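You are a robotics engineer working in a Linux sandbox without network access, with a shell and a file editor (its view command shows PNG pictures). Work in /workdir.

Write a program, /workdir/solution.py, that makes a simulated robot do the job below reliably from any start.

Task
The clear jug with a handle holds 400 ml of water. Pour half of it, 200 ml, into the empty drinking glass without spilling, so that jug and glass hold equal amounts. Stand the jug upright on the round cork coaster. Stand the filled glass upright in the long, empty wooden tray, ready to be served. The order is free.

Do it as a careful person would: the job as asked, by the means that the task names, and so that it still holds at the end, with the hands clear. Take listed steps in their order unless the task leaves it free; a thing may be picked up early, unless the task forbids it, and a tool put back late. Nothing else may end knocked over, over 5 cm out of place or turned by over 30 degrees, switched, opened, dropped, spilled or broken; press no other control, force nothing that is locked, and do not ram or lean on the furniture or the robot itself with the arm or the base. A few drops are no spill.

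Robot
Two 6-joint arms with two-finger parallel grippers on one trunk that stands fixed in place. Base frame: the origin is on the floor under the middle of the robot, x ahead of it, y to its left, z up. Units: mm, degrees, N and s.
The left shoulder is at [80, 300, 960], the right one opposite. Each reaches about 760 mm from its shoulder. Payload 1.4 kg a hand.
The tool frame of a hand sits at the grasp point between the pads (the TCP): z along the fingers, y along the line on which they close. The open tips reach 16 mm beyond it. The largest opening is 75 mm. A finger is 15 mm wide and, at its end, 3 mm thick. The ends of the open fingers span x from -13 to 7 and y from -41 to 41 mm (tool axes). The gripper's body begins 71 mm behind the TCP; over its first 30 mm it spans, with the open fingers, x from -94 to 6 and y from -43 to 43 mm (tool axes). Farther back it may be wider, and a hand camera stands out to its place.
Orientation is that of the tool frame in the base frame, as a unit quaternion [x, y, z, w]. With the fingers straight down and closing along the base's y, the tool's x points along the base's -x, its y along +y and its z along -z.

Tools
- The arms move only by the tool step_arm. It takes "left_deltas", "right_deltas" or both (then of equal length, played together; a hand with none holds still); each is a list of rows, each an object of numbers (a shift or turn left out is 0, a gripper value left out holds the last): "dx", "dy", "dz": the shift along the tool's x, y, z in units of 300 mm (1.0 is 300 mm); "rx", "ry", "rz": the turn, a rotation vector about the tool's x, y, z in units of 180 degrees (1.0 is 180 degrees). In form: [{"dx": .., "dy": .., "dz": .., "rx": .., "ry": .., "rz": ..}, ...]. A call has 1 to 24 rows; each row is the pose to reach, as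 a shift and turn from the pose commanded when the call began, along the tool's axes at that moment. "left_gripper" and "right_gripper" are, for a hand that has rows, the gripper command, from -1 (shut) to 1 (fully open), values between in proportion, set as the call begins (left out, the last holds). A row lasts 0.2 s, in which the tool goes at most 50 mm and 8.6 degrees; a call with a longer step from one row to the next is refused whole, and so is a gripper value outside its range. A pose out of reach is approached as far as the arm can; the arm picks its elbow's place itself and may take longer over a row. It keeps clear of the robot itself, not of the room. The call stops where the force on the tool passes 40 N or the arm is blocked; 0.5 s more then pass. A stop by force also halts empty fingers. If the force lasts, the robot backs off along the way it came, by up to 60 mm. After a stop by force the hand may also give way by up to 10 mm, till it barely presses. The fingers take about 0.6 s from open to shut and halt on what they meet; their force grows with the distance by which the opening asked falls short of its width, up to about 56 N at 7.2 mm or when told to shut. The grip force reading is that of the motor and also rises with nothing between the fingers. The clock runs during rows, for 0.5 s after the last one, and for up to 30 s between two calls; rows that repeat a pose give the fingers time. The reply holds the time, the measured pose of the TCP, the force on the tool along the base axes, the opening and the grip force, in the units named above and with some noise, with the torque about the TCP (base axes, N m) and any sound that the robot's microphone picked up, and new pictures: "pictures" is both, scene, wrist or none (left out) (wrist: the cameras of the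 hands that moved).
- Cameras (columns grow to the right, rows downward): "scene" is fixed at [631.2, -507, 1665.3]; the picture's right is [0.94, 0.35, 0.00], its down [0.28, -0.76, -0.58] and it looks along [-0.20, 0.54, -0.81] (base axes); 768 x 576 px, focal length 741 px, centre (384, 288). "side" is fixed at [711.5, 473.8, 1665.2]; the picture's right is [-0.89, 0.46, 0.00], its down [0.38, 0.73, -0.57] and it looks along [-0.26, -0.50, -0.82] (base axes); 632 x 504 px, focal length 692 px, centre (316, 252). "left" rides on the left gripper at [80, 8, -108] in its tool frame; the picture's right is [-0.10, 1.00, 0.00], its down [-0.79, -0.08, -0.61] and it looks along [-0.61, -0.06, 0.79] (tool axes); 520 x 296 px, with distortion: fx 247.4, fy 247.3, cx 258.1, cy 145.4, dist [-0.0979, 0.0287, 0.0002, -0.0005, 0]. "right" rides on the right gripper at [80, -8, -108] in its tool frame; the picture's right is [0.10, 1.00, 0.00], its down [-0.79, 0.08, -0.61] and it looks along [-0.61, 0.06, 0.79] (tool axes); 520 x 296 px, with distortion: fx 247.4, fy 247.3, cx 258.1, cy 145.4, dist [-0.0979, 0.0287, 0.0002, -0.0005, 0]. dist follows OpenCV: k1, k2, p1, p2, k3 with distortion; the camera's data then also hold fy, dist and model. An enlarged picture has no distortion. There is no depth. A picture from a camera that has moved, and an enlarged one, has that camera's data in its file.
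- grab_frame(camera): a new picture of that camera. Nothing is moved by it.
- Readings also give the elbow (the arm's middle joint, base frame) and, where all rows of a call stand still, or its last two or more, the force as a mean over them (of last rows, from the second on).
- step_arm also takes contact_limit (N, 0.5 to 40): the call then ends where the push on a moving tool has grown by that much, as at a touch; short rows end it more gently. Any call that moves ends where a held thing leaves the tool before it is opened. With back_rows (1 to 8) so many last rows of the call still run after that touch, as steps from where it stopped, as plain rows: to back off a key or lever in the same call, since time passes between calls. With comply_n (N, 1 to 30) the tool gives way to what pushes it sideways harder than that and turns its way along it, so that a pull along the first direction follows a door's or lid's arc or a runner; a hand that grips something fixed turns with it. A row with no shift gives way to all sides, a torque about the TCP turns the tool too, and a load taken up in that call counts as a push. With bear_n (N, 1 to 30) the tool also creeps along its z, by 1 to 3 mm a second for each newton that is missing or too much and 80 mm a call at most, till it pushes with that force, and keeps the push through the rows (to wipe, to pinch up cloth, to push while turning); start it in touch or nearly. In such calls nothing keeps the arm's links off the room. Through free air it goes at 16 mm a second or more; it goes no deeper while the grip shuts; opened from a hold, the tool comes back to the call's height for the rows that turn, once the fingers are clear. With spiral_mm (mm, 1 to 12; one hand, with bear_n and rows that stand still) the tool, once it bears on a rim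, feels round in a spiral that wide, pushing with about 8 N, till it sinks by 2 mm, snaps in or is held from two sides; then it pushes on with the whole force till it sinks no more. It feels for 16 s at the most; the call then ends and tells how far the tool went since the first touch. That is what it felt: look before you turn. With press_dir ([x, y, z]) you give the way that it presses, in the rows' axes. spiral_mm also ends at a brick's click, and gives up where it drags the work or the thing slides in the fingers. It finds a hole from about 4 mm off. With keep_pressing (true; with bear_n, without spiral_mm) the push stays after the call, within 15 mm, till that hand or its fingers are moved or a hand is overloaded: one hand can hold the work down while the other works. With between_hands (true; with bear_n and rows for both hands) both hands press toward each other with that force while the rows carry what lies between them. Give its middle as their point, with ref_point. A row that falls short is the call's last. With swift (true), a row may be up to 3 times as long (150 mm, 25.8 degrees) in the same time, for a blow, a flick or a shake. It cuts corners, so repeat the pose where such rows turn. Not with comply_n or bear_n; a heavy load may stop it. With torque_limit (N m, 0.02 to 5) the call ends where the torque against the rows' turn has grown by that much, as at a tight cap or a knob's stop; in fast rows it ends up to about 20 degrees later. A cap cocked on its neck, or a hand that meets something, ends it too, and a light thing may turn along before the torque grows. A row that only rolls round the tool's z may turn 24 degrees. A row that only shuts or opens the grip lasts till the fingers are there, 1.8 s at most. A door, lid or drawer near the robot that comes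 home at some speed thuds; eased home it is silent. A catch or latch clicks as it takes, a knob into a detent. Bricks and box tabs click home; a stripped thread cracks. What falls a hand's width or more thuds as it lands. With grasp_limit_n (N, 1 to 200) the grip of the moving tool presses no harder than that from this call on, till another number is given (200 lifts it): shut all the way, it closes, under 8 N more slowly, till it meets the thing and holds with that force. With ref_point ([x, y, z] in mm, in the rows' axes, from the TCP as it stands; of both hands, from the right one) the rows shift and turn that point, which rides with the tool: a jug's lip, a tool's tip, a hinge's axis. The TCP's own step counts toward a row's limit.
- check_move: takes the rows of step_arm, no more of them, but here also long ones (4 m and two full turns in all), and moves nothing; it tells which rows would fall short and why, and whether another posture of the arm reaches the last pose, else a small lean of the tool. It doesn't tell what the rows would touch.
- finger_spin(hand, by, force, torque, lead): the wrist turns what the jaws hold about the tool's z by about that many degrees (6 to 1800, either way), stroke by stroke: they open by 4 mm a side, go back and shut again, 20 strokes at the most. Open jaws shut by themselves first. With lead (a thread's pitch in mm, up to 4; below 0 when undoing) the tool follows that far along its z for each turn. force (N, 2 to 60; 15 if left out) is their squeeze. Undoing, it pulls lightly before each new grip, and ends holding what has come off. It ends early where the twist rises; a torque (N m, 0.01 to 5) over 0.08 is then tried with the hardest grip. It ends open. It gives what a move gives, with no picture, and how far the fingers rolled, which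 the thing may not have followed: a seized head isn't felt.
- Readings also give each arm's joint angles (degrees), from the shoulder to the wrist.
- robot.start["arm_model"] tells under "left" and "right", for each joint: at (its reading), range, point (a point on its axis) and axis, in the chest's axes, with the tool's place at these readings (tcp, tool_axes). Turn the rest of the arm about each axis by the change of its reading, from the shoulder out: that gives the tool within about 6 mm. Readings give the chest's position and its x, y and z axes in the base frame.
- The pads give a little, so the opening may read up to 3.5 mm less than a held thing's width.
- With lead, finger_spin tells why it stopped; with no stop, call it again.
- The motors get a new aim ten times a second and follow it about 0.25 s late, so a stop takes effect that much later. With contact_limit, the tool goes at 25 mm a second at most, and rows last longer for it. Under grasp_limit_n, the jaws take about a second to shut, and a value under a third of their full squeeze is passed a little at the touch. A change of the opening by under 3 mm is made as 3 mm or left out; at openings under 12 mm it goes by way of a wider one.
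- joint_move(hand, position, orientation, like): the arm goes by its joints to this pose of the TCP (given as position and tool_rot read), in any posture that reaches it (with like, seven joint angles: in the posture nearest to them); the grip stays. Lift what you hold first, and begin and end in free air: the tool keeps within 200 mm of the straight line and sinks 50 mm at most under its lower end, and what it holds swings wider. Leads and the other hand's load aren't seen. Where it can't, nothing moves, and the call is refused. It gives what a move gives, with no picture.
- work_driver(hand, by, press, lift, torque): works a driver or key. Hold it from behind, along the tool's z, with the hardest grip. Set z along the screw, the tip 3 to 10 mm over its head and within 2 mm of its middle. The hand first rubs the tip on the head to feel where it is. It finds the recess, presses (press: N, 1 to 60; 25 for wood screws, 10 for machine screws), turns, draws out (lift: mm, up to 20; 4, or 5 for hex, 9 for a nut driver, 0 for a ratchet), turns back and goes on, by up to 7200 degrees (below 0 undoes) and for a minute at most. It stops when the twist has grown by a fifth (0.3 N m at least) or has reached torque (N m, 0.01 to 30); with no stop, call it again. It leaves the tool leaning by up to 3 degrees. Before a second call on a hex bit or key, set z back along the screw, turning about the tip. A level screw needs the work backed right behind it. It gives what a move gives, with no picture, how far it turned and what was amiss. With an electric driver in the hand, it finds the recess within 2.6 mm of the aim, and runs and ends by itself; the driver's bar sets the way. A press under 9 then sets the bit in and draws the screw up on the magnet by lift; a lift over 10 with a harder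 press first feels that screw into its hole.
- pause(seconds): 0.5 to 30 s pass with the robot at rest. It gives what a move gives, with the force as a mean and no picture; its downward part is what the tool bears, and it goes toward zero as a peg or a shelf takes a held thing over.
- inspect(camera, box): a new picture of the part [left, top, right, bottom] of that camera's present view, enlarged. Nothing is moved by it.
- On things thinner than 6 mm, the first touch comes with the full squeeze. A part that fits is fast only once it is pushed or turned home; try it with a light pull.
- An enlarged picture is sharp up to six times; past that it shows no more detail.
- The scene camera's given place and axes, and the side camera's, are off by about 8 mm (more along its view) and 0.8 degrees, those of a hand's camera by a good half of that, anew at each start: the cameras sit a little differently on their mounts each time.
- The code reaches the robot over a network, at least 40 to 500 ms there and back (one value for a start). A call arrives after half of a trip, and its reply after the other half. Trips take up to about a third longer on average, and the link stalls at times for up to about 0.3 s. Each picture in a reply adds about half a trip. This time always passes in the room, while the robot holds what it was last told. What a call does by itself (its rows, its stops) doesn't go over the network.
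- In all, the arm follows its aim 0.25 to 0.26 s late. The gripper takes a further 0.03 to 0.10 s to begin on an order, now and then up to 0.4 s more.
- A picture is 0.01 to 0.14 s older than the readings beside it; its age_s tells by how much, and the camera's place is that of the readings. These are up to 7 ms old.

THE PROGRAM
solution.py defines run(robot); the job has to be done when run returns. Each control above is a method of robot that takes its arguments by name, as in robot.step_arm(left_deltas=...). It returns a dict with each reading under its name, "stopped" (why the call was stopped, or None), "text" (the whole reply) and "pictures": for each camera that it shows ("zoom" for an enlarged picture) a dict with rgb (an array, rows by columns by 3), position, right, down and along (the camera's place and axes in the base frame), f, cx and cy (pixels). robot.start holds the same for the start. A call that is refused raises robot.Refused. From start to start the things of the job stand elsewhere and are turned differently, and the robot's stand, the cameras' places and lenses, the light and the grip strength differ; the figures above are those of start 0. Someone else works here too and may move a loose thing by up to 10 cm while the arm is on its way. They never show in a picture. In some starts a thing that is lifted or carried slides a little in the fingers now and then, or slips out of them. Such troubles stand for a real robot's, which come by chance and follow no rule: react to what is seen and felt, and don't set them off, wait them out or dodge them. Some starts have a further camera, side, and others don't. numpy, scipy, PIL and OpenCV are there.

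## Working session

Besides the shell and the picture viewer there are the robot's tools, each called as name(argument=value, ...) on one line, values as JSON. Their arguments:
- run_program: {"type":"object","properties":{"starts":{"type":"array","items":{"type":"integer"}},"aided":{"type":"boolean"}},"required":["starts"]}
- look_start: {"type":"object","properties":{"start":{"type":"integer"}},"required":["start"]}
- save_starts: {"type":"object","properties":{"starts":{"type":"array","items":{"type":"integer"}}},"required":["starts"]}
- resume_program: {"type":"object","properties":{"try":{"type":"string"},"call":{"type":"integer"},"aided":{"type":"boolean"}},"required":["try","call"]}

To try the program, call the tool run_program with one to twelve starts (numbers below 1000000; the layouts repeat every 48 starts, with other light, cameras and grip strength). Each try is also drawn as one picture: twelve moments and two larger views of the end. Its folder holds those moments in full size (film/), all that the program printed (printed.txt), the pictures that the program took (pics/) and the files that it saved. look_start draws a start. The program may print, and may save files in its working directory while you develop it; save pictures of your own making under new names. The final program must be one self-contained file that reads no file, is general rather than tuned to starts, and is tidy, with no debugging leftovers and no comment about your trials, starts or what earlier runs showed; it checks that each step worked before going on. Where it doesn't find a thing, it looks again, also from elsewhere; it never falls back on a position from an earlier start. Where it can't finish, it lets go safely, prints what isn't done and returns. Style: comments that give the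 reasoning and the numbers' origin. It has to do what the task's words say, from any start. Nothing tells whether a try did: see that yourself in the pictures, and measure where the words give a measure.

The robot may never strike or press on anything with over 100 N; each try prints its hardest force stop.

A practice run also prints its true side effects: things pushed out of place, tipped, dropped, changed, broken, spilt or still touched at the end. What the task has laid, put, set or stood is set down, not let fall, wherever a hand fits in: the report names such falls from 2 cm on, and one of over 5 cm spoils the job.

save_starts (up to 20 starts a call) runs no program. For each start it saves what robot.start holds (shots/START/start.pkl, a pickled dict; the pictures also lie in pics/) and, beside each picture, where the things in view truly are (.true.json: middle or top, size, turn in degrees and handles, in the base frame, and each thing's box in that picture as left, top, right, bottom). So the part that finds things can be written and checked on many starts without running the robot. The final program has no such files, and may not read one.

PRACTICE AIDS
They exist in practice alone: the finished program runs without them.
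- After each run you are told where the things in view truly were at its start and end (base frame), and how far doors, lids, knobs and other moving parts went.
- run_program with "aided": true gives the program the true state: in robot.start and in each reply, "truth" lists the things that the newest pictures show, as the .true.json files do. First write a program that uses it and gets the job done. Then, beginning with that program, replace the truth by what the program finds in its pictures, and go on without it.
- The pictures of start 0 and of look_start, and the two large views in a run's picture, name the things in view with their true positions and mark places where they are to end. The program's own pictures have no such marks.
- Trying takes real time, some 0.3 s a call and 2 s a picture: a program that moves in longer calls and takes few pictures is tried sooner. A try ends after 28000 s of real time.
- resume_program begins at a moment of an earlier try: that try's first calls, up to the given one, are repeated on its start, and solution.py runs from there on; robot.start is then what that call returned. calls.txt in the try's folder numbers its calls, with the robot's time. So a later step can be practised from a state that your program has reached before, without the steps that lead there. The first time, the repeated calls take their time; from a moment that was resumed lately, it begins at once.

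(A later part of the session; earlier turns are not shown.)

```bash
cd /workdir; cat src/d_sight.py
```

```text
# ---------------------------------------------------------------- what the things look like
# Clear glass has no colour to go by, only fine lines: rims, outlines, the edge of the water.
# Each thing is a set of such lines, measured off enlarged pictures, in its own frame.

HEIGHTS = {"jug": 167, "glass": 92, "coaster": 6, "tray": 40}
WALLS = {"jug": ([0, 20, 40, 65, 90, 115, 140, 167], [43.8, 45.5, 46.9, 46.2, 43, 40, 38, 40.3]),
         "glass": ([0, 92], [35.2, 39.8])}  # heights, and the outer radius at each
HANDLE = np.array([[54, 0, 148], [68, 0, 143], [76.5, 0, 135], [82, 0, 120], [81, 0, 98], [74.5, 0, 79.5],
                   [67, 0, 61], [53.5, 0, 50]])  # its middle line
# The edge of a finger as its own camera sees it; y counts outward from the pad.
FINGER = np.array([[-39.1, 0.7, -29.9], [-6.5, -0.4, 13.4], [7.1, 1.2, 19.5], [5.7, 7.5, -8.4],
                   [8.6, 22.5, -52.2], [7.7, 23.5, -59.5]])


STILL = 12.0  # two sights of a thing that hasn't moved agree to within this
THICK = 2.5  # the walls
FLOORS = {"jug": 2.0, "glass": 12.0}


def volume(name, level):
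    """The ml that stand in a vessel up to this height."""
    z = np.linspace(FLOORS[name], level, 50)
    return np.pi * np.mean((np.interp(z, *WALLS[name]) - THICK) ** 2) * (level - FLOORS[name]) / 1000


def around(name, pose, pad):
    """Points that enclose a thing with a border."""
    radius = {"jug": 75, "glass": 40, "coaster": 50, "tray": 135}[name] + pad
    return moved(pose, np.vstack([ring(radius, -pad / 2), ring(radius, HEIGHTS[name] + pad / 2)]))


def dense(corners, steps):
    corners = np.asarray(corners, float)
    marks = np.linspace(0, len(corners) - 1, steps * (len(corners) - 1) + 1)
    return np.stack([np.interp(marks, np.arange(len(corners)), column) for column in corners.T], -1)


def round_points(radius, degrees, z):
    angle = np.radians(degrees)
    return np.stack(np.broadcast_arrays(radius * np.cos(angle), radius * np.sin(angle), z), -1)


def flared(radius, degrees, z):
    """Points on the jug's wall, which the spout draws out by 11 mm at the rim."""
    spout = 11 * np.exp(-(wrapped(degrees - 180) / 22) ** 2) * np.clip((z - 136) / 31, 0, 1)
    return round_points(radius + spout, degrees, z)


def outline(name, eye, fine):
    """The lines that a thing shows to an eye at this place in its frame; fine sets their steps."""
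    toward = bearing(eye)[..., None]
    around = np.linspace(0, 360, 24 * fine + 1)
    front = toward + np.linspace(-60, 60, 5 * fine + 1)
    if name == "coaster":
        return [round_points(49.5, around, 6), round_points(50, front, 0)]
    if name == "tray":
        corners = np.array([[1, 1, 1], [-1, 1, 1], [-1, -1, 1], [1, -1, 1], [1, 1, 1]])
        return [dense(corners * size, 4 * fine) for size in ([125, 65, 40], [121, 61, 40], [125, 65, 0])]
    z = np.linspace(5, HEIGHTS[name] - 5, (12 if name == "jug" else 7) * fine)
    radius = np.interp(z, *WALLS[name])
    # The outline of a turned shape lies where the line of sight grazes it.
    graze = (radius + np.gradient(radius, z) * (eye[..., 2:] - z)) / np.hypot(eye[..., :1], eye[..., 1:2])
    graze = np.degrees(np.arccos(graze.clip(-1, 1)))
    foot = round_points(WALLS[name][1][0], front, 0.5)
    if name == "glass":
        return [round_points(38.4, around, 91.3), round_points(33, around[::2], 10), foot,
                round_points(radius, toward - graze, z), round_points(radius, toward + graze, z)]
    bar, half = dense(HANDLE, fine), np.array([6, 7.6, 6])
    aside = np.cross(np.gradient(bar, axis=0), bar - eye[..., None, :]) * half
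    aside *= half / np.linalg.norm(aside, axis=-1, keepdims=True)
    return [flared(39, around, 167), foot, bar + aside, bar - aside,
            flared(radius, toward - graze, z), flared(radius, toward + graze, z)]


def climb(rate, mean, spread, rounds=7, count=140):
    """Seeks the peak of rate: draws trials, then draws anew like the best of them, and so on.

    Gives the best trial, its rating, and the spread that is left.
    """
    random = np.random.default_rng(0)
    best = mean = np.asarray(mean, float)
    spread = np.diag(spread) if np.ndim(spread) == 1 else spread
    for _ in range(rounds):
        trials = np.vstack([best, mean + random.standard_normal((count, len(mean))) @ spread])
        ratings = rate(trials)
        top = trials[np.argsort(-ratings)[:count // 8]]
        scatter = 0.6 * (top - mean).T @ (top - mean) / len(top) + 0.4 * spread.T @ spread
        best, mean, spread = top[0], top.mean(0), np.linalg.cholesky(scatter + 1e-9 * np.eye(len(mean))).T
    return best, ratings.max(), spread


def nudged(pose, pivot, changes):
    """A pose shifted and turned (mm and a rotation vector, base axes) about a point."""
    return shift(*(pivot + changes[..., :3]).T) @ rotated(changes[..., 3:]) @ shift(*-pivot) @ pose


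class View:
    """A picture with its camera, in which things are found by laying their outlines over it."""

    def __init__(self, picture, offset=0.0):
        self.rgb = picture["rgb"].astype(np.float32)
        self.camera = shift(*(picture["position"] + offset))
        self.camera[:3, :3] = np.c_[picture["right"], picture["down"], picture["along"]]
        self.focus, self.centre = picture["f"], np.array([picture["cx"], picture["cy"]]) - 0.5
        self.free = np.ones(self.rgb.shape[:2], np.uint8)  # not behind the camera's own fingers
        self.fields = {}

    def pixels(self, poses, points):
        local = moved(inverse(self.camera) @ poses, points)
        return (self.centre + self.focus * local[..., :2] / local[..., 2:].clip(1)).astype(np.float32)

    def eye(self, poses):
        return moved(inverse(poses), self.camera[None, :3, 3])[..., 0, :]

    def scale(self, point):
        """Pixels for a mm at a point."""
        return self.focus / np.linalg.norm(point - self.camera[:3, 3])

    def field(self, blur):
        """For each pixel, how clearly a line runs there and which way, blurred by so many pixels.

        The strength is taken against the neighbourhood and the grain, so that a faint line counts
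        like a bold one in any light. The way is kept as twice and four times the angle: then light
        on dark is the same as dark on light, and lines that run across cancel out.
        """
        blur = round(2 * blur) / 2
        if not self.fields:
            grey = cv2.GaussianBlur(self.rgb.mean(2), None, 1)
            way = cv2.Scharr(grey, -1, 0, 1) - 1j * cv2.Scharr(grey, -1, 1, 0)
            power = abs(way) ** 2 + 1e-6
            grain = 6 * np.median(power) + 1
            clear = self.free * power / np.sqrt((cv2.GaussianBlur(power, None, 2.5) + grain) * (power + grain))
            twice = way ** 2 / power
            self.fields[0] = (np.dstack([twice, twice ** 2]) * clear[..., None] / 2).astype(np.complex64).view(np.float32)
        if blur not in self.fields:
            self.fields[blur] = cv2.GaussianBlur(self.fields[0], None, blur)
        return self.fields[blur]

    @staticmethod
    def sample(image, pixels):
        rows = pixels.reshape(-1, *pixels.shape[-2:])
        values = [cv2.remap(image, part, None, cv2.INTER_LINEAR) for part in np.array_split(rows, len(rows) // 30000 + 1)]
        return np.concatenate(values).reshape(pixels.shape[:-1] + image.shape[2:])

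    def match(self, poses, lines, blur):
        """How well the picture bears out these lines at each pose: about 0 for none, 1 for all."""
        marks = []
        for line in lines:
            pixels = self.pixels(poses, line)
            way = np.diff(pixels, axis=-2).view(np.complex64)[..., 0]
            twice = way.conj() ** 2 / (abs(way) ** 2 + 1e-9)
            seen = self.sample(self.field(blur), (pixels[..., 1:, :] + pixels[..., :-1, :]) / 2).view(np.complex64)
            marks.append((seen[..., 0] * twice + seen[..., 1] * twice ** 2).real.mean(-1))
        # The root favours a pose that explains all lines fairly over one that explains a few well.
        roots = np.sqrt(np.clip(marks, -0.1, None) + 0.15)
        return np.average(roots, 0, [line.shape[-2] for line in lines]) ** 2 - 0.15

    def wooden(self, poses, name):
        """The share of the coaster's or tray's top that has the warm colour of wood and cork."""
        x, y = choices(np.linspace(-1, 1, 5), (-1, 0, 1))
        points = np.c_[x, y, 0 * x + 1] * ([110, 52, 35] if name == "tray" else [30, 30, 6])
        red, green, blue = np.moveaxis(self.sample(self.rgb, self.pixels(poses, points)), -1, 0)
        return ((red > 1.25 * blue + 8) & (red > 1.03 * green) & (red < 1.7 * green)).mean(-1)

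    def rate(self, name, poses, blur, fine=1):
        rating = self.match(poses, outline(name, self.eye(poses), fine), blur)
        return rating * self.wooden(poses, name) if name in ("coaster", "tray") else rating

    def fit(self, name, guess, aside, up, tilt, anchor=None):
        """The pose near a guess that the picture bears out best, and how well.

        aside, up and tilt tell by how much the guess is typically off, where it tilts about the
        point anchor.
        """
        middle = moved(guess, [[0, 0, HEIGHTS[name] / 2]])[0]
        anchor = middle if anchor is None else anchor
        doubt = np.array([aside, aside, up, tilt, tilt, 6 if name in ("jug", "tray") else 0.01])
        scale = self.scale(middle)

        def rate(poses, blur, fine):
            change = poses @ inverse(guess)
            change = np.c_[moved(change, [anchor])[:, 0] - anchor, rotation_of(change)]
            return self.rate(name, poses, blur * scale, fine) - 0.004 * ((change / doubt) ** 2).sum(-1)

        count = 1500 + int(10 * aside ** 2)
        trials = nudged(guess, anchor, np.random.default_rng(0).standard_normal((count, 6)) * doubt)
        ratings, fits = rate(trials, 2.5, 1), []
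        for _ in range(4):
            pose = trials[ratings.argmax()]
            ratings[np.linalg.norm(trials[:, :3, 3] - pose[:3, 3], axis=1) < 0.7 * min(aside, 15)] = -1
            pivot = middle + pose[:3, 3] - guess[:3, 3]
            change, _, spread = climb(lambda changes: rate(nudged(pose, pivot, changes), 1.5, 1), np.zeros(6),
                                      np.minimum(doubt, [5, 5, 5, 3, 3, 6]))
            change, rating, spread = climb(lambda changes: rate(nudged(pose, pivot, changes), 0.7, 2), change, 1.5 * spread)
            fits.append((nudged(pose, pivot, change), rating, pivot + change[:3], spread))
        pose, _, pivot, spread = max(fits, key=lambda fit: fit[1])
        change, rating, _ = climb(lambda changes: rate(nudged(pose, pivot, changes), 0.7, 2), np.zeros(6), 3 * spread, 10)
        return nudged(pose, pivot, change), rating

    def fit_held(self, hold):
        """The same for a vessel in a hand. It may have swivelled between the pads, which is tried as well."""
        hand, fits = hold.arm.pose, []
        for swivel in (0, -17, 17):
            guess = hand @ turn("y", swivel) @ inverse(hold.grip)
            pose, rating = self.fit(hold.name, guess, 9, 7, 5 if hold.name == "jug" else 4, hand[:3, 3])
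            fits.append((pose, rating - 0.003 * abs(swivel)))
            if fits[0][1] > 0.45:
                break
        return max(fits, key=lambda fit: fit[1])

    def water(self, name, pose):
        """Heights in an upright vessel, and how clearly the edge of the water shows at each."""
        z = np.arange(14, HEIGHTS[name] - 7, 0.25)[:, None]
        radius, toward = np.interp(z, *WALLS[name]) - THICK, bearing(self.eye(pose))
        arcs = [round_points(radius, toward + np.linspace(*ends, 40), z) for ends in ((-70, 70), (100, 260))]
        return z[:, 0], np.mean([self.match(pose, [arc], 0.5 * self.scale(pose[:3, 3])) for arc in arcs], 0)

    def blank(self, name, pose):
        """Hides the lines of a thing, so that they aren't taken for another's."""
        for line in outline(name, self.eye(pose), 2):
            width = round(5 * self.scale(pose[:3, 3]))
            cv2.polylines(self.free, [self.pixels(pose, line).round().astype(np.int32)], False, 0, max(width, 2))
        self.fields = {}

    def search(self, name, count, near=None):
        """The likeliest few places of a thing on the part of the desk that is in reach, or near a place."""
        step = 8 if name == "tray" else 5
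        poses = standing(*choices(np.arange(220, 880, step), np.arange(-440, 320, step),
                                  np.arange(0, 180, 6) if name == "tray" else [0]))
        if near is not None:
            poses = poses[distance(poses, near) < 140]
        middles = self.sample(self.free, self.pixels(poses, [[0, 0, HEIGHTS[name] / 2]]))[:, 0]
        poses = poses[middles > 0]
        if name in ("coaster", "tray") and len(poses):
            poses = poses[self.wooden(poses, name) > 0.45]
        if not len(poses):
            return []
        blur = 0.5 * step * self.scale(poses[:, :3, 3].mean(0))
        ratings, places = self.rate(name, poses, blur), []
        while len(places) < count and ratings.max() > 0:
            place = poses[ratings.argmax()]
            ratings[distance(poses, place) < 25] = 0
            places.append(self.spun(name, place))
        return places

    def spun(self, name, place):
        """The jug at this place, turned to where handle and spout show. Other things as they are."""
        if name != "jug":
            return place
        turned = place @ turn("z", np.arange(0, 360, 5))
        return turned[self.rate(name, turned, 2 * self.scale(place[:3, 3]), 2).argmax()]


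def finger_lines(opening):
    edge = dense(FINGER, 8) + [0, opening / 2, 0]
    return [edge, edge * [1, -1, 1]]


def mount_error(view, arm):
    """How far a hand's camera sits from its given place, in the tool frame, told by the open fingers."""
    lines = finger_lines(arm.opening)

    def rate(errors, blur):
        return view.match(arm.pose @ shift(*-errors.T), lines, blur)

    error, _, spread = climb(lambda errors: rate(errors, 2), np.zeros(3), [5, 4, 6])
    error, rating, _ = climb(lambda errors: rate(errors, 0), error, 2 * spread)
    return error, rating


def hide_hand(view, arm):
    """Blanks the camera's own fingers and the rail that they run on."""
    fingers = [np.vstack([line, [[8, line[-1, 1], -85], [-60, line[0, 1], -65]]]) for line in finger_lines(arm.opening)]
    rail = [[6, -50, -66], [6, 50, -66], [6, 50, -110], [6, -50, -110]]
    for part in (*fingers, rail):
        cv2.fillPoly(view.free, [view.pixels(arm.pose, part).astype(np.int32)], 0)
    view.free = cv2.erode(view.free, np.ones((7, 7), np.uint8))


def levelled(pose, anchor):
    """Stands a pose upright by turning it about a point."""
    axis = np.cross(pose[:3, 2], [0, 0, 1])
    return nudged(pose, anchor, np.r_[0, 0, 0, np.degrees(axis)])



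class Eyes:
    """The cameras. The fixed ones keep track of all things; those on the hands look closely."""

    # Ratings from which a thing counts as seen by a fixed camera; look-alikes stay below.
    SEEN = {"coaster": 0.45, "tray": 0.45, "jug": 0.35, "glass": 0.35}

    def __init__(self, robot, arms):
        self.robot, self.lenses = robot, robot.start["pictures"]
        self.mounts = {arm: inverse(arm.pose) @ View(self.lenses[arm.side]).camera for arm in arms}
        self.mount_errors = {arm: (np.zeros(3), 0.0) for arm in arms}
        # A fixed camera's errors come to much the same shift all over the desk, of up to 30 mm.
        self.offsets = {camera: np.zeros(3) for camera in ("scene", "side") if camera in self.lenses}
        self.matched = 0  # things by which the side camera has been matched to the scene camera

    def picture(self, camera, pose, points):
        """An enlarged picture of the part of the view that holds these points, or of all of it."""
        lens = self.lenses[camera]
        size = lens["rgb"].shape[1::-1]
        box = np.array([(0, 0), size])
        if points is not None:
            local = moved(inverse(pose), points)
            rays = local[:, :2] / local[:, 2:].clip(20)
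            squares, (k1, k2) = (rays ** 2).sum(1, keepdims=True).clip(0, 2), lens.get("dist", (0, 0))[:2]
            pixels = [lens["cx"], lens["cy"]] + lens["f"] * rays * (1 + k1 * squares + k2 * squares ** 2)
            part = np.clip([pixels.min(0), pixels.max(0)], 0, size)
            box = part if (part[1] - part[0]).min() > 30 else box
        return self.robot.inspect(camera=camera, box=box.astype(int).ravel().tolist())["pictures"]["zoom"]

    def fixed(self, camera, points=None):
        offset = self.offsets[camera]
        return View(self.picture(camera, View(self.lenses[camera], offset).camera, points), offset)

    def hand(self, arm, points=None):
        picture = self.picture(arm.side, arm.pose @ self.mounts[arm], points)
        view = View(picture, arm.pose[:3, :3] @ self.mount_errors[arm][0])
        hide_hand(view, arm)
        return view

    def calibrate(self, arm):
        """Finds how the hand's camera sits; dark fingers show poorly on the desk, so the best try is kept."""
        if self.mount_errors[arm][1] < 0.8 and arm.opening > 70:
            found = mount_error(View(self.picture(arm.side, None, None)), arm)
            self.mount_errors[arm] = max(found, self.mount_errors[arm], key=lambda error: error[1])

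    def spot(self, camera, wide, name, last, anywhere, jug):
        """A thing's place by one fixed camera, and its rating. jug is a pose not to take for the glass."""
        def fit(view, guess):
            if name == "glass" and jug is not None:
                view.blank("jug", jug)
            pose, rating = view.fit(name, guess, 4, 4, 0.5)
            ray = pose[:3, 3] - view.camera[:3, 3]
            foot = pose[:3, 3] + ray * (guess[2, 3] - pose[2, 3]) / ray[2]
            return standing(foot[0], foot[1], heading_of(pose), guess[2, 3]), rating

        fits = [] if last is None else [fit(wide, last)]
        if fits and fits[0][1] > 1.2 * self.SEEN[name]:
            return fits[0]
        fits += [fit(wide, guess) for guess in wide.search(name, 5, None if anywhere else last)]
        fits.sort(key=lambda fit: -fit[1])
        if name in ("jug", "glass"):
            # Fine lines only tell a vessel from its look-alikes for sure in an enlarged picture.
            likely, fits = fits, []
            for guess, rating in likely:
                if rating > 0.65 * likely[0][1] and len(fits) < 3 and all(distance(guess, pose) > 15 for pose, _ in fits):
                    view = self.fixed(camera, around(name, guess, 25))
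                    fits.append(fit(view, view.spun(name, guess)))
                    if fits[-1][1] > 1.4 * self.SEEN[name]:
                        break
        return max(fits, key=lambda fit: fit[1], default=(None, 0))

    def survey(self, places, names, anywhere, jug=None):
        """The places of those things that the fixed cameras see, looked for where they last stood first."""
        wides, found = {}, {}
        for name in names:
            last, sights = places.get(name), []
            for camera in self.offsets:
                if camera not in wides:
                    wides[camera] = self.fixed(camera)
                wides[camera].camera[:3, 3] = self.lenses[camera]["position"] + self.offsets[camera]
                pose, rating = self.spot(camera, wides[camera], name, last, anywhere, found.get("jug", jug))
                if rating > self.SEEN[name]:
                    sights.append((pose, rating))
                    if last is not None and distance(pose, last) < STILL:
                        sights = sights[-1:]
                        break
            if len(sights) == 2 and distance(sights[0][0], sights[1][0]) < 60:
                self.matched += 1
                self.offsets["side"] += (sights[0][0] - sights.pop()[0])[:3, 3] / self.matched
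            if sights:
                found[name] = max(sights, key=lambda sight: sight[1])[0]
        return found

    def held(self, hold):
        """Where the fixed cameras see a held vessel, or None."""
        sights = []
        for camera in self.offsets:
            sights.append(self.fixed(camera, around(hold.name, hold.pose, 35)).fit_held(hold))
            if sights[-1][1] > 0.4:
                break
        pose, rating = max(sights, key=lambda sight: sight[1])
        return pose if rating > 0.28 else None
```

```bash
cd /workdir; cat src/e_job.py
```

```text
# ---------------------------------------------------------------- the job

THINGS = ("coaster", "tray", "jug", "glass")
EMPTY = {"jug": 0.32, "glass": 0.22}  # kg, from how far they bend the arm
STATED = 400.0  # ml in the jug, by the task


class Pouring:
    """The right hand tips the jug over the glass while the left hand's camera watches both."""

    def __init__(self, job, heading, floor, lean):
        self.job, self.hold, self.arm, self.glass = job, job.hold, job.right, job.places["glass"]
        self.heading, self.floor, self.lean, self.tilt = heading, floor, lean, READY
        self.righting = np.eye(4)  # sets the camera's place right, by the glass that stands before it

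    def poses(self, tilts):
        return pouring(self.glass, self.heading, tilts, self.floor, self.lean)

    def view(self, points):
        view = self.job.eyes.hand(self.job.left, points)
        view.camera = self.righting @ view.camera
        return view

    def jug(self):
        """Where the camera sees the jug."""
        mouth = moved(self.hold.pose, np.vstack([ring(65, 185), ring(55, 80)]))
        pose, rating = self.view(np.vstack([mouth, around("glass", self.glass, 0)])).fit_held(self.hold)
        if rating < 0.25:
            raise Trouble("the jug's mouth is not to be seen")
        return pose

    def miss(self, pose):
        """How far the lip of a jug at this pose is from its place."""
        return np.linalg.norm(moved(pose, [LIP]) - moved(self.poses(self.tilt), [LIP]))

    def level(self):
        """Reads the ml in the glass off the edge of the water, and tells whether that showed."""
        view = self.view(around("glass", self.glass, 12))
        if view.rate("glass", self.glass, 0.7 * view.scale(self.glass[:3, 3]), 2) < 0.2:
            raise Trouble("the glass has been moved")
        heights, clarity = view.water("glass", self.glass)
        amounts = np.array([volume("glass", height) for height in heights])
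        clarity[(amounts < self.job.poured - 20) | (amounts > self.job.poured + 110)] = 0
        if clarity.max() > 0.24:
            self.job.poured = amounts[clarity.argmax()]
        return clarity.max() > 0.24

    def tip(self, tilt, pace=12):
        poses, self.tilt = self.poses(np.linspace(self.tilt, tilt, 12)), tilt
        self.hold.mass = self.job.mass("jug")
        self.arm.follow(self.arm.joints(poses @ self.hold.grip), pace=pace, mass=self.hold.mass, learn=False)

    def aim(self, tilt, within):
        """Brings the lip to its place, at a tilt at which nothing runs yet."""
        for count in range(5):
            pose = self.jug()
            self.hold.grip = inverse(pose) @ self.arm.pose
            if self.tilt == tilt and self.miss(pose) < within + count:
                return
            self.tilt, self.lean = tilt, self.job.plan.pouring_lean(self.hold, self.heading, self.floor)
            self.arm.straight(self.poses(tilt) @ self.hold.grip, pace=12)
        raise Trouble("the lip doesn't come to rest over the glass")

    def stream(self, goal):
        """Tips the jug by little steps till the glass seems to hold goal. Ends early if the lip strays."""
        job, last, then = self.job, self.job.poured, 0.0
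        while self.tilt < 88:
            shown, now = self.level(), self.arm.reading["clock"]
            rate, left = max(0, job.poured - last) / (now - then), goal - job.poured
            last, then = job.poured, now
            if left < rate or self.miss(self.jug()) > 14:
                return
            # Water comes at 64 degrees, and each further degree lets out 17 ml.
            due = 63 + job.poured / 17
            if not shown and self.tilt > due + 8:
                raise Trouble("the water in the glass is not to be seen")
            # A step is as big as will bring a third of what is missing, less what is still running.
            step = max(np.clip((left / 3 + 4 - rate) / 17, 0, 1.1), min(2, due - 2 - self.tilt) * (rate < 1))
            if step > 0.1:
                self.tip(self.tilt + step)
            else:
                self.arm.wait(0.5)

    def run(self, righting):
        self.righting, job, goal = righting, self.job, self.job.half()
        try:
            self.aim(READY + 6, 10)
            self.aim(56, 6)
            for _ in range(5):
                # Waves lift the water's edge by some ml, so the last word is a picture of still water.
                self.stream(goal + 1)
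                self.tip(max(56, self.tilt - 8), 30)
                self.arm.wait(2.5)
                job.shared = self.level() and job.poured > goal - 6
                if job.shared:
                    break
                if self.miss(self.jug()) > 10:
                    self.tip(56, 30)
                    self.aim(56, 6)
        finally:
            self.tip(READY, 40)


class Job:
    def __init__(self, robot):
        self.robot = robot
        self.arms = self.left, self.right = Arm(robot, "left"), Arm(robot, "right")
        self.eyes = Eyes(robot, self.arms)
        self.places = {}  # the things that stand on the desk
        self.plan = Planner(self.arms, self.places)
        self.hold = None  # set while fingers are at a vessel
        self.inside = False  # they have gone on to straddle its wall or handle
        self.view = None  # the last close look at a standing vessel
        self.fills = []  # measures of what the jug held at first
        self.poured = 0.0
        self.shared = False

    def mass(self, name):
        return EMPTY[name] + (STATED - self.poured if name == "jug" else self.poured) / 1000

    # ------------------------------------------------------------ looking

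    def travel(self, arm, pose):
        arm.follow(self.plan.route(arm, pose), pace=40)

    def park(self, arm):
        """Out to the side, where the arm hides nothing from the cameras and leaves room to the other."""
        pose = shift(230, 520 * arm.sign, 1000) @ pointing(50 * arm.sign, 60)
        if distance(arm.target, pose) > 1:
            self.travel(arm, pose)
            arm.grip(75)

    def covered(self):
        """Whether the jug stands or hangs over the coaster, which then shows dimly and bent, or not at all."""
        jug = self.jug()
        return jug is not None and "coaster" in self.places and distance(jug, self.places["coaster"]) < 60

    def jug(self):
        return self.hold.pose if self.hold and self.hold.name == "jug" else self.places.get("jug")

    def sighted(self, names, anywhere):
        """The places of those of these things that the fixed cameras see."""
        found = self.eyes.survey(self.places, names, anywhere, None if anywhere else self.jug())
        if "coaster" in found and self.covered() and distance(found["coaster"], self.places["coaster"]) < 25:
            del found["coaster"]
        return found

    def track(self):
        """Follows the standing things by the fixed cameras, and tells which have been moved."""
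        found = self.sighted([name for name in THINGS if name in self.places], False)
        shifted = [name for name, place in found.items() if distance(place, self.places[name]) > STILL]
        self.places.update({name: found[name] for name in shifted})
        return shifted

    def survey(self):
        """Finds all things anew; a hand goes to look for what the fixed cameras don't see."""
        found = self.sighted(THINGS, True)
        self.places.update(found)
        for name in THINGS:
            if name not in found and not (name == "coaster" and self.covered()):
                self.seek(name)
        for name, thickness in (("jug", 6), ("glass", 4)):
            self.places[name][2, 3] = DESK + thickness * (self.off_goal(name) < 40)

    def seek(self, name):
        """Looks over the desk from several sides, with the hand well above all that stands there."""
        for arm, x, y, heading in ((self.right, 300, -120, 0), (self.left, 300, 120, -10), (self.right, 330, -330, 45),
                                   (self.left, 330, 330, -50), (self.right, 430, -60, 10), (self.left, 240, 0, -30)):
            self.travel(arm, shift(x, y, 985) @ pointing(heading, 80))
            self.eyes.calibrate(arm)
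            found = self.eyes.survey(self.places, [name], True, self.places.get("jug"))
            view = self.eyes.hand(arm)
            for guess in [] if found else view.search(name, 4):
                place, _, rating = self.locate(arm, name, guess, 15)
                if rating > 0.45 and (name != "glass" or distance(place, self.places["jug"]) > 70):
                    found[name] = standing(*place[:2, 3], heading_of(place))
                    break
            self.places.update(found)
            self.park(arm)
            if found:
                return
        raise Trouble(f"the {name} is not to be seen standing anywhere")

    def locate(self, arm, name, guess, doubt):
        """A standing thing by a hand's camera: its place, the tilted pose that it shows in, and the rating.

        The hand is truly turned some degrees from its reading, so the thing seems to lean. Standing
        it upright about the fingertips takes that error out.
        """
        self.view = self.eyes.hand(arm, around(name, guess, 1.5 * doubt))
        seen, rating = self.view.fit(name, guess, doubt, 7, 3, arm.pose[:3, 3])
        return levelled(seen, arm.pose[:3, 3]), seen, rating

    def confirm(self, name, place):
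        """Checks that nothing has been moved, and lets a hand's close look correct the fixed cameras."""
        shifted = self.track()
        error = np.r_[(place - self.places[name])[:2, 3], 0]
        if shifted or np.linalg.norm(self.eyes.offsets["scene"] + error) > 50:
            raise Trouble(f"the {(shifted or [name])[0]} has been moved")
        for offset in self.eyes.offsets.values():
            offset += 0.7 * error
        for other in self.places:
            self.places[other] = shift(*0.7 * error) @ self.places[other]

    def off_goal(self, name):
        """How far the jug is from the coaster's middle, or the glass from the room that it has in the tray."""
        if name == "jug":
            return distance(self.places["jug"], self.places["coaster"])
        local = (inverse(self.places["tray"]) @ self.places["glass"])[:2, 3]
        return np.linalg.norm((abs(local) - [86, 26]).clip(0))

    # ------------------------------------------------------------ taking and standing

    def look(self, hold):
        """Looks at a vessel from where the hand will come, which also sets the fixed cameras right."""
        arm, name = hold.arm, hold.name
        self.travel(arm, self.plan.viewpoint(arm, name, bearing((self.places[name] @ hold.grip)[:3, 2])))
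        self.eyes.calibrate(arm)
        place, seen, rating = self.locate(arm, name, self.places[name], 18)
        if rating < 0.35:
            raise Trouble(f"the {name} is not where it was")
        if name == "jug" and not self.poured:
            self.measure_fill(seen)
        self.confirm(name, place)

    def take(self, hold):
        """Looks at a vessel from just outside the grip until the hand is lined up, and takes it up."""
        arm, name, place = hold.arm, hold.name, self.places[hold.name]
        # Jaws that stand this wide pass the bar or the wall with some 10 or 20 mm to spare.
        arm.grip(32 if hold.by_handle else 44)
        self.travel(arm, hold.outside(place @ hold.grip))
        self.hold = hold
        for count in range(5):
            arm.settle()
            found, seen, rating = self.locate(arm, name, place, 9)
            if rating < 0.18:
                raise Trouble(f"the {name} is not before the hand")
            wanted = found @ hold.grip
            wanted[:3, :3] = (seen @ hold.grip)[:3, :3]
            miss = np.linalg.norm((hold.outside(wanted) - arm.pose)[:3, 3])
            if miss > 40:
                raise Trouble(f"the {name} has been moved")
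            # So near, the fingers hide much and sights scatter by some mm, so later ones count by half.
            place, hand = (between(place, found, 3)[1], between(hand, wanted, 3)[1]) if count else (found, wanted)
            if miss < (10 if count else 7):
                break
            arm.straight(hold.outside(hand), pace=15)
        else:
            raise Trouble(f"the hand doesn't come to rest before the {name}")
        self.confirm(name, place)
        self.inside = True
        arm.straight(hand, pace=8)
        arm.settle()
        arm.grip(0)
        if not (10 < arm.opening < 21 if hold.by_handle else SHUT < arm.opening < 22):
            raise Trouble(f"the fingers missed the {name}")
        hold.grip, hold.home = inverse(place) @ hand, self.places.pop(name)
        arm.load_at = (inverse(hold.grip) @ WEIGHS_AT[name])[:3]
        lift = arm.joints(between(arm.target, shift(0, 0, DESK + LIFTS[name] + 4 - hold.home[2, 3]) @ arm.target))
        arm.follow(np.vstack([[arm.aim] * 9, lift]), pace=8, learn=False, halts=False,
                   mass=np.r_[np.linspace(0, hold.mass, 9), np.full(len(lift), hold.mass)])

    def sight(self):
        """Corrects the grip by how the held vessel truly hangs; it sags and slides in the fingers."""
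        self.hold.arm.settle()
        pose = self.eyes.held(self.hold)
        if pose is not None:
            self.hold.grip = inverse(pose) @ self.hold.arm.pose

    def deliver(self):
        """Carries the held vessel to its goal, looks whether it hangs right over it, and stands it there."""
        hold, arm = self.hold, self.hold.arm
        end, far = None, True
        for count in range(9):
            self.sight()
            if far and self.track():
                end = None
            # A grip that has changed may have taken the room that the plan counted on.
            far = end is None or self.plan.loaded(hold, np.array([way[-1], end]), skip=["tray"]).min() < min(room, GOOD) - 7
            if far:
                room, end, way = self.plan.delivery(hold, self.liking(hold.name))
                arm.follow(arm.joints(way @ hold.grip), pace=20, halts=False)
                continue
            lean = np.linalg.norm(rotation_of(inverse(way[-1]) @ hold.pose)[:2])
            if distance(hold.pose, way[-1]) < 6 + count and lean < 3.5 + count / 2:
                return self.lower(end)
            arm.straight(way[-1] @ hold.grip, pace=12)
        raise Trouble(f"the {hold.name} doesn't come to rest over its place")

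    def lower(self, end):
        """Stands the held vessel down. The soft arm is eased of its load, so it presses with a few newtons."""
        hold, arm = self.hold, self.hold.arm
        down = arm.joints(between(arm.target, shift(0, 0, -3) @ end @ hold.grip))
        arm.follow(np.vstack([down, [down[-1]] * 9]), pace=6, learn=False, halts=False,
                   mass=np.r_[np.full(len(down), arm.mass), np.linspace(arm.mass, 0, 9)])
        self.withdraw()

    def withdraw(self):
        """Opens the fingers and draws them clear of the vessel."""
        hold, arm = self.hold, self.hold.arm
        place = self.places.setdefault(hold.name, standing(*hold.pose[:2, 3], heading_of(hold.pose)))
        if self.inside:
            arm.relax()
            arm.grip(32 if hold.by_handle else 44)
            # A jug that rocks flat may bring its handle deeper in between the fingers.
            deeper = min(0, (inverse(arm.pose) @ place @ HANDLE_GRIP)[2, 3]) if hold.by_handle else 0
            arm.straight(hold.outside(arm.target) @ shift(0, 0, deeper), pace=10)
        self.hold, self.inside = None, False
        arm.straight(shift(0, 0, 90) @ arm.target @ turn("y", 15) if hold.by_handle else shift(0, 0, 15) @ arm.target)

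    def clear(self):
        """Ends whatever the hands are at, safely, and takes them out of the way."""
        hold = self.hold
        if hold and hold.arm.mass and hold.arm.opening > SHUT:
            self.park(self.left if hold.arm is self.right else self.right)
            self.deliver()
        elif hold:
            self.withdraw()
        for arm in self.arms:
            self.park(arm)

    # ------------------------------------------------------------ pouring

    def measure_fill(self, seen):
        heights, clarity = self.view.water("jug", seen)
        clarity[(heights < 50) | (heights > 95)] = 0
        if clarity.max() > 0.35:
            self.fills.append(volume("jug", heights[clarity.argmax()]))

    def half(self):
        """The ml to pour. The jug's level reads to within 20 ml; only beyond that does it overrule the task's figure."""
        fill = np.median(self.fills) if self.fills else STATED
        return np.interp(abs(fill - STATED), [15, 30], [STATED, fill]) / 2

    def pour(self):
        """Brings the jug up to the glass and the left hand's camera up to both, and pours."""
        hold = self.hold
        self.sight()
        self.track()
        pouring = Pouring(self, *self.plan.pour(hold))
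        watch = self.plan.watch(self.left, hold, pouring.poses(np.array([READY, 60, 84])))
        start = hold.arm.target @ inverse(hold.grip)
        raised = shift(0, 0, pouring.floor - start[2, 3]) @ start
        way = np.vstack([between(start, raised, 5), between(raised, pouring.poses(READY))])
        hold.arm.follow(hold.arm.joints(way @ hold.grip), pace=20, halts=False)
        self.travel(self.left, watch)
        self.eyes.calibrate(self.left)
        place, seen, rating = self.locate(self.left, "glass", pouring.glass, 15)
        if rating < 0.35 or distance(place, pouring.glass) > 35 or "glass" in self.track():
            raise Trouble("the glass has been moved")
        pouring.run(pouring.glass @ inverse(seen))
        self.park(self.left)

    # ------------------------------------------------------------ the whole

    def undone(self):
        undone = [] if self.shared else ["the water is not shared"]
        if len(self.places) < len(THINGS):
            return undone + ["jug and glass are not known to stand where they should"]
        return (undone + ["the jug is not on the coaster"] * int(self.off_goal("jug") > 18)
                + ["the glass is not in the tray"] * int(self.off_goal("glass") > 10))

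    def handle(self):
        return Hold(self.right, "jug", self.mass("jug"), HANDLE_GRIP, self.places.get("jug"), by_handle=True)

    def liking(self, name):
        """A jug that is still to be poured from should be stood with its handle toward the hand."""
        return self.plan.handle_liking(self.handle()) if name == "jug" and not self.shared else None

    def next_hold(self, arms, least_room):
        """How to take the vessel that is to be moved next."""
        if not self.shared and self.plan.standing_room(self.handle(), self.places["jug"]) > least_room:
            return self.handle()
        if not self.shared or self.off_goal("jug") > 18:
            return self.plan.pinch("jug", self.mass("jug"), [self.right], self.liking("jug"))
        return self.plan.pinch("glass", self.mass("glass"), arms)

    def advance(self):
        """Does the next thing that is to do. The grip is chosen anew once a hand has looked."""
        hold = self.next_hold(self.arms, 0.8 * GOOD)
        self.look(hold)
        hold = self.next_hold([hold.arm], 0.6 * GOOD)
        self.take(hold)
        if hold.by_handle:
            self.pour()
        self.deliver()


def run(robot):
    job = Job(robot)
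    for arm in job.arms:
        arm.straight(shift(*arm.target[:2, 3], 990) @ pointing(bearing(arm.target[:3, 3] - arm.base), 70))
    for _ in range(14):
        try:
            job.clear()
            job.survey()
            if not job.undone():
                print(f"Done: the glass holds {job.poured:.0f} ml.")
                return
            job.advance()
        except (Trouble, robot.Refused) as trouble:
            print(f"Trouble: {trouble}.")
    job.clear()
    print("Not done: " + "; ".join(job.undone()) + ".")
```

```bash
cd /workdir; cat dev/mock.py; cat dev/trace.py; cat dev/mocks.sh dev/sum.sh dev/flow.sh dev/lg.sh dev/ed.py dev/mk.sh
```

```text
"""Stand-in robot for smoke tests: python mock.py start [event...]; events: call:move:name:dx:dy, call:slip, call:stop, blind:name, noside"""
import sys,os,pickle,json,time
os.makedirs('/tmp/mock%d'%os.getpid(),exist_ok=True);os.chdir('/tmp/mock%d'%os.getpid())
exec(open('/workdir/solution.py').read())
sys.path.insert(0,'/workdir/dev')
from off import layout
FR=0.7*Arm.FRICTION
class Mock:
    class Refused(Exception): pass
    def __init__(s,start,events):
        s.start,s.P=layout(start);s.ev=[e.split(':') for e in events];s.n=0;s.t=0;s.water=0;s.spill=0
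        if ['noside'] in s.ev: s.start['pictures'].pop('side')
        s.A={k:Arm(s,k) for k in('left','right')};s.q={k:a.order for k,a in s.A.items()};s.op={k:75 for k in s.A};s.held=None;s.fr={k:np.zeros(6) for k in s.A}
        s.mount={k:inverse(a.pose)@View(s.start['pictures'][k]).camera for k,a in s.A.items()};s.pose={k:a.pose for k,a in s.A.items()};s.pl=Planner(list(s.A.values()),s.P);s.worst=99
    def rest(s,name,p):
        if name=='jug': return 756 if distance(p,s.P['coaster'])<50 else 750
        return 754 if (abs((inverse(s.P['tray'])@p)[:2,3])<[121,61]).all() else 750
    def settle(s,k):
        a=s.A[k];Q=s.q[k]-s.fr[k];s.pose[k]=a.frames(Q)[-1]
        if s.held and s.held[0]==k:
            _,name,g=s.held;m={'jug':.72-s.water/1000,'glass':.22+s.water/1000}[name];at=(inverse(g)@WEIGHS_AT[name])[:3]
            for f in np.linspace(1,0,41):
                q=Q
                for _ in range(4): q=Q-a.sag(q,m*f,at)
                s.pose[k]=a.frames(q)[-1];s.P[name]=s.pose[k]@inverse(g)
                if s.P[name][2,3]>=s.rest(name,s.P[name]): break
    def flow(s,dt):
        s.t+=dt;J=s.P['jug'];tilt=np.degrees(np.arccos(min(1,J[2,2])))
        for _ in range(int(dt*20)):
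            d=max(0,(tilt-64)*18-s.water-s.spill)/1.5/20
            if np.linalg.norm(moved(J,[LIP])[0,:2]-s.P['glass'][:2,3])<30: s.water+=d
            else: s.spill+=d
    def drop(s):
        k,name,g=s.held;p=s.P[name];print('   mock: released',name,'height %.0f'%(p[2,3]-s.rest(name,p)),'t %.0f'%s.t,'call',s.n,'tilt %.0f'%np.degrees(np.arccos(min(1,p[2,2]))));s.P[name]=standing(*p[:2,3],heading_of(p),s.rest(name,p));s.held=None
    def reply(s,stopped=None):
        r=dict(stopped=stopped,text='',clock=s.t,pictures={})
        for k in s.A: r.update({k+'_position':s.pose[k][:3,3].tolist(),k+'_tool_rot':Rotation.from_matrix(s.pose[k][:3,:3]).as_quat(),k+'_opening':s.op[k],k+'_joint angles':[0]*7})
        return r
    def tick(s):
        s.n+=1;now=time.process_time();s.flow(0.2+min(30,now-getattr(s,'cpu',now)));out=None
        for e in s.ev:
            if e[0].isdigit() and int(e[0])<=s.n and e[1]=='move': s.P[e[2]]=shift(float(e[3]),float(e[4]),0)@s.P[e[2]];e[0]='x';print('   mock: moved',e[2])
    def step_arm(s,**kw):
        s.tick();k='left' if 'left_deltas' in kw else 'right';a=s.A[k];base=a.frames(s.q[k])[-1];last=base;stopped=None;rows=kw[k+'_deltas'];assert 1<=len(rows)<=24
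        if k+'_gripper' in kw:
            w=(kw[k+'_gripper']+1)*37.5;assert -1e-9<=w<=75+1e-9
            if s.held and s.held[0]==k and w>20: s.drop()
            s.op[k]=w
            if w<1:
                for name in('jug','glass'):
                    p=(inverse(s.P[name])@s.pose[k])[:3,3]
                    if abs(np.hypot(*p[:2])-38)<15 and -25<p[2]-HEIGHTS[name]<3: s.held=(k,name,inverse(s.P[name])@s.pose[k]);s.op[k]=8
                    if name=='jug' and np.linalg.norm(p-[80,6,98])<14: s.held=(k,name,inverse(s.P[name])@s.pose[k]);s.op[k]=15
        for i,row in enumerate(rows):
            T=shift(*[300*row.get(c,0) for c in('dx','dy','dz')]);T[:3,:3]=Rotation.from_rotvec([np.pi*row.get(c,0) for c in('rx','ry','rz')]).as_matrix();T=base@T;d=inverse(last)@T
            if np.linalg.norm(d[:3,3])>50 or np.degrees(Rotation.from_matrix(d[:3,:3]).magnitude())>8.6: raise s.Refused('long row')
            last=T;q=a.joints(T);s.fr[k]=np.clip(s.fr[k]+q-s.q[k],-FR,FR);s.q[k]=q;s.settle(k);s.flow(.2)
            gap=s.pl.gap(a.balls(a.joints(s.pose[k])),Arm.RADII,[n for n in('jug','glass') if np.linalg.norm((inverse(s.P[n])@s.pose[k])[:3,3]-[0,0,100])<150])
            if gap<min(s.worst,0): s.worst=gap;print('   mock: touch',s.n,round(float(gap)))
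            for e in s.ev:
                if e[0].isdigit() and int(e[0])<=s.n and i>=len(rows)//2 and len(rows)>2:
                    if e[1]=='slip' and s.held and s.held[0]==k: s.drop();s.op[k]=0;stopped='left the tool';e[0]='x'
                    if e[1]=='slide' and s.held and s.held[0]==k: s.held=(k,s.held[1],s.held[2]@turn('y',float(e[2])));e[0]='x';print('   mock: slid',s.n,s.held[1])
                    if e[1]=='stop': stopped='blocked';e[0]='x'
            if stopped: s.q[k]=a.joints(s.pose[k]);s.settle(k);break
        s.flow(.5);s.cpu=time.process_time();return s.reply(stopped)
    def pause(s,seconds): s.tick();s.flow(seconds);s.cpu=time.process_time();return s.reply()
    def joint_move(s,hand,position,orientation,like):
        s.tick();T=shift(*position);T[:3,:3]=Rotation.from_quat(orientation).as_matrix();s.q[hand]=s.A[hand].joints(T);s.settle(hand);return s.reply()
    def inspect(s,camera,box):
        s.tick();p=dict(s.start['pictures'][camera]);h,w=p['rgb'].shape[:2];z=min(w/(box[2]-box[0]),h/(box[3]-box[1]))
        p.update(f=p['f']*z,cx=w/2+z*(p['cx']-(box[0]+box[2])/2),cy=h/2+z*(p['cy']-(box[1]+box[3])/2))
        if camera in s.A: C=s.pose[camera]@s.mount[camera];p.update(right=C[:3,0],down=C[:3,1],along=C[:3,2],position=C[:3,3])
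        v=View(p,np.array({'scene':[15,-10,0],'side':[-5,12,0]}.get(camera,0)));im=np.full((h,w,3),70,np.uint8)
        def line(P,l,c=(190,190,190),fill=False):
            if (moved(inverse(v.camera)@P,l)[:,2]<20).any(): return
            u=[(v.pixels(P,l)*16).astype(np.int32)];cv2.fillPoly(im,u,c,cv2.LINE_AA,4) if fill else cv2.polylines(im,u,False,c,1,cv2.LINE_AA,4)
        for name in('coaster','tray','jug','glass'):
            if ['blind',name] in s.ev and camera not in s.A: continue
            P=s.P[name];L=outline(name,v.eye(P),3)
            if name in('coaster','tray'): line(P,L[0],(170,125,75),True)
            for l in L: line(P,l)
            if name in FLOORS and P[2,2]>.99:
                z=np.arange(FLOORS[name],90,.1);lv=np.interp(s.water if name=='glass' else 400-s.water-s.spill,[volume(name,k) for k in z],z);line(P,round_points(np.interp(lv,*WALLS[name])-THICK,np.arange(0,361,6),lv))
        if camera in s.A:
            for l in finger_lines(s.op[camera]): line(s.pose[camera],l,(0,0,0))
        p['rgb']=(im+np.random.normal(0,4,im.shape)).clip(0,255).astype(np.uint8);s.cpu=time.process_time()
        return dict(stopped=None,text='',pictures={'zoom':p})
m=Mock(int(sys.argv[1]),sys.argv[2:]);t=time.time();run(m)
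print('end: calls',m.n,'t %.0f'%m.t,'cpu %.0f'%(time.time()-t),'water %.0f spill %.0f'%(m.water,m.spill),'jug off %.0f'%distance(m.P['jug'],m.P['coaster']),'glass',(inverse(m.P['tray'])@m.P['glass'])[:2,3].round(),os.getcwd())


# ---- development tracing (not part of the final program)
import pickle as _pk
np.set_printoptions(precision=1,suppress=True,linewidth=200,legacy='1.25')
_N={'jug':'water jug','glass':'tumbler','coaster':'coaster','tray':'string tray'}
_S=dict(n=0,t=0,truth=[],cam='',pic=0);_fits=[];_f=open('log.txt','w')
def _log(*a): print('%3d %5.1f'%(_S['n'],_S['t']),*a,file=_f,flush=True)
class _Counted:
    def __init__(s,robot): s.robot=robot;s.start=robot.start;s.Refused=robot.Refused
    def __getattr__(s,k):
        def f(**kw):
            _S['n']+=1;r=getattr(s.robot,k)(**kw);_S['t']=r.get('clock',_S['t'])
            if k=='inspect': _S.update(truth=r.get('truth',[]),cam=kw['camera'],pic=_S['n'])
            for l in r['text'].split('\n'):
                if 'reach' in l or 'sound' in l or 'heard' in l: _log('!!',l[:200])
            if r['stopped']: _log('!! STOP',r['stopped'].split(';')[0].split('(the')[0][10:])
            return r
        return f
def _err(name,pose,truth):
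    for t in truth:
        if t['name']==_N[name] and 'centre' in t:
            c=moved(pose,[{'jug':[18,0,84],'glass':[0,0,46],'coaster':[0,0,3],'tray':[0,0,20]}[name]])[0]
            return 'err %s tilt %.0f/%s'%((c-t['centre']).round().astype(int),np.degrees(np.arccos(min(1,pose[2,2]))),t['tilt'])+(' yaw %.0f'%wrapped(heading_of(pose)-t['yaw']) if name=='jug' else '')
    return ''
def _wrap(cls,m,after=None,before=None):
    g=getattr(cls,m)
    def f(*a,**k):
        if before: before(*a,**k)
        r=g(*a,**k)
        if after: after(r,*a) if m!="follow" else after(r,*a[:2])
        return r
    setattr(cls,m,f)
_wrap(View,'__init__',lambda r,s,*a:s.__dict__.update(_n=_S['pic'],_truth=_S['truth'],_cam=_S['cam']))
def _fit(r,s,name,guess,aside,*a):
    _fits.append(dict(n=s._n,cam=s._cam,name=name,guess=guess,args=(aside,*a),pose=r[0],rating=r[1],camera=s.camera.copy(),truth=s._truth,free=np.packbits(s.free)))
    _log('    fit',s._n,s._cam,name,'%.2f'%r[1],'s%.1f'%s.scale(r[0][:3,3]),'from guess',(r[0]-guess)[:3,3].round().astype(int),_err(name,r[0],s._truth))
_wrap(View,'fit',_fit)
_wrap(Eyes,'survey',lambda r,s,*a:_log('  survey',{k:(*v[:2,3].round().astype(int),) for k,v in r.items()},'of',len(a[1]),'off',*s.offsets.values()))
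_wrap(Eyes,'calibrate',lambda r,s,arm:_log('  mount',arm.side,s.mount_errors[arm][0],'%.2f'%s.mount_errors[arm][1]))
_wrap(Job,'locate',lambda r,s,arm,name,g,d:_log('  locate',name,'%.2f'%r[2],(r[0]-g)[:3,3].round().astype(int),_err(name,r[0],_S['truth'])))
def _water(r,s,name,pose):
    z,c=r;c=c.copy();o=[]
    for _ in range(2): i=c.argmax();o.append('%.1f:%.2f (%.0f ml)'%(z[i],c[i],volume(name,z[i])));c[abs(z-z[i])<4]=-1
    _log('  water',name,*o,[t['tilt'] for t in s._truth if t['name']=='water jug'])
_wrap(View,'water',_water)
def _mouth(J,s):
    F=standing(*s.glass[:2,3],s.heading+180)
    _log('  mouth lip',moved(inverse(F)@J,[LIP])[0].round(),'miss %.0f tilt %.1f/%.1f lean %.0f'%(s.miss(J),np.degrees(np.arccos(J[2,2])),s.tilt,s.lean),'slid',rotation_of(inverse(J)@s.arm.pose@inverse(s.hold.planned)).round())
_wrap(Pouring,'jug',_mouth)
_wrap(Pouring,'tip',lambda r,s,b,*k:_log('  tip %.1f'%b,'read %.1f'%np.degrees(np.arccos(s.hold.pose[2,2])),'miss %.0f'%s.miss(s.hold.pose)))
_wrap(Pouring,'run',None,lambda s,*a:_log('FILL'))
_wrap(Job,'sight',lambda r,s:_log('  sight foot',s.hold.pose[:3,3].round(),'tilt %.0f'%np.degrees(np.arccos(s.hold.pose[2,2])),'slid',rotation_of(s.hold.grip@inverse(s.hold.planned)).round()))
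_wrap(Job,'take',lambda r,s,h:_log('took',h.arm.opening),lambda s,h:_log('TAKE',h.name,h.arm.side,'handle' if h.by_handle else 'pitch %.0f'%np.degrees(np.arcsin(-h.grip[2,2]))))
_wrap(Planner,'delivery',lambda r,s,h,*a:_log('  landing room %.0f'%r[0],r[1][:3,3].round(),'lift %.0f lean %.0f'%(r[2][-1][2,3]-750,np.degrees(np.arccos(min(1,r[1][2,2]))))))
_wrap(Planner,'route',lambda r,s,arm,p:s.room(arm,r).min()<6 and _log('  route room %.0f'%s.room(arm,r).min()))
for _m in('clear','deliver','seek','withdraw'): _wrap(Job,_m,None,lambda s,*a,m=_m:_log(m.upper()))
_wrap(Job,'survey',lambda r,s:_log('SURVEYED off goal %.0f %.0f'%(s.off_goal('jug'),s.off_goal('glass')),'fills',np.round(s.fills),'poured %.0f'%s.poured))
_wrap(Trouble,'__init__',lambda r,s,*a:_log('TROUBLE',a[0][:60]))
_run=run
def run(robot):
    try: _run(_Counted(robot))
    finally: _pk.dump(_fits,open('fits.pkl','wb'))
def _follow(r,s,path,**k):
    d=(s.pose-s.target)[:3,3]
    if np.linalg.norm(d)>14 or s.margin(s.order)<2: _log('    off aim',s.side,d.round(),'aim',s.aim.round(),'order',s.order.round())
_wrap(Arm,'follow',lambda r,s,path,**k:_follow(r,s,path))
#!/bin/bash
cd /workdir; for e in "$@"; do (echo "$e: $(python dev/mock.py $e 2>&1 | tail -14 | sed 's/mock: //;s/released/rel/;s/height/h/' | tr '\n' '|' | tr -s ' ')") & if [ $(jobs -r | wc -l) -ge 2 ]; then wait -n; fi; done; wait
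#!/bin/sh
# one compact paragraph for each run folder
for d in "$@"; do echo "== $d"; grep -E "TAKE|took|TROUBLE|!!|SEEK|route room|FILL" $d/log.txt | cut -c1-170 | awk '{n=$1;$1="";$2="";printf "%s:%s |",n,$0}END{print ""}' | tr -s ' '; grep SURVEYED $d/log.txt | tail -1; done
#!/bin/sh
for d in "$@"; do echo "== $d"; awk '$3=="FILL"{printf "\nFILL "} $3=="tip"{t=$4} $3=="water"&&$4=="glass"{split($5,a,":");sub(/\(/,"",$6);if(a[2]>0.2)printf "%.0fs/%s:%s%s ",$2,t,$6,(a[2]<0.35?"?":"");else printf "-"} END{print ""}' $d/log.txt; done
#!/bin/sh
# compact view of a run's log
grep -v -E "    fit [0-9]+ (scene|side) (coaster|tray)|  survey " $1/log.txt | awk '!($3=="fit" && ($5=="scene"||$5=="side") && substr($8,2)+0<1.2)' | cut -c1-150
def sub(p,a,b):
    s=open(p).read();assert s.count(a)==1,(p,a,s.count(a));open(p,'w').write(s.replace(a,b))
def cut(p,a,b,new):
    s=open(p).read();i=s.index(a);j=s.index(b,i) if b else len(s);open(p,'w').write(s[:i]+new+s[j:])
A,B,C,D,E=['/workdir/src/'+f+'.py' for f in('a_head','b_arm','c_plan','d_sight','e_job')]
T,M,O=['/workdir/dev/'+f+'.py' for f in('trace','mock','off')]
#!/bin/sh
cd /workdir; cat src/a_head.py src/b_arm.py src/c_plan.py src/d_sight.py src/e_job.py "$@" > solution.py; python -m py_compile solution.py && wc -l solution.py
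```

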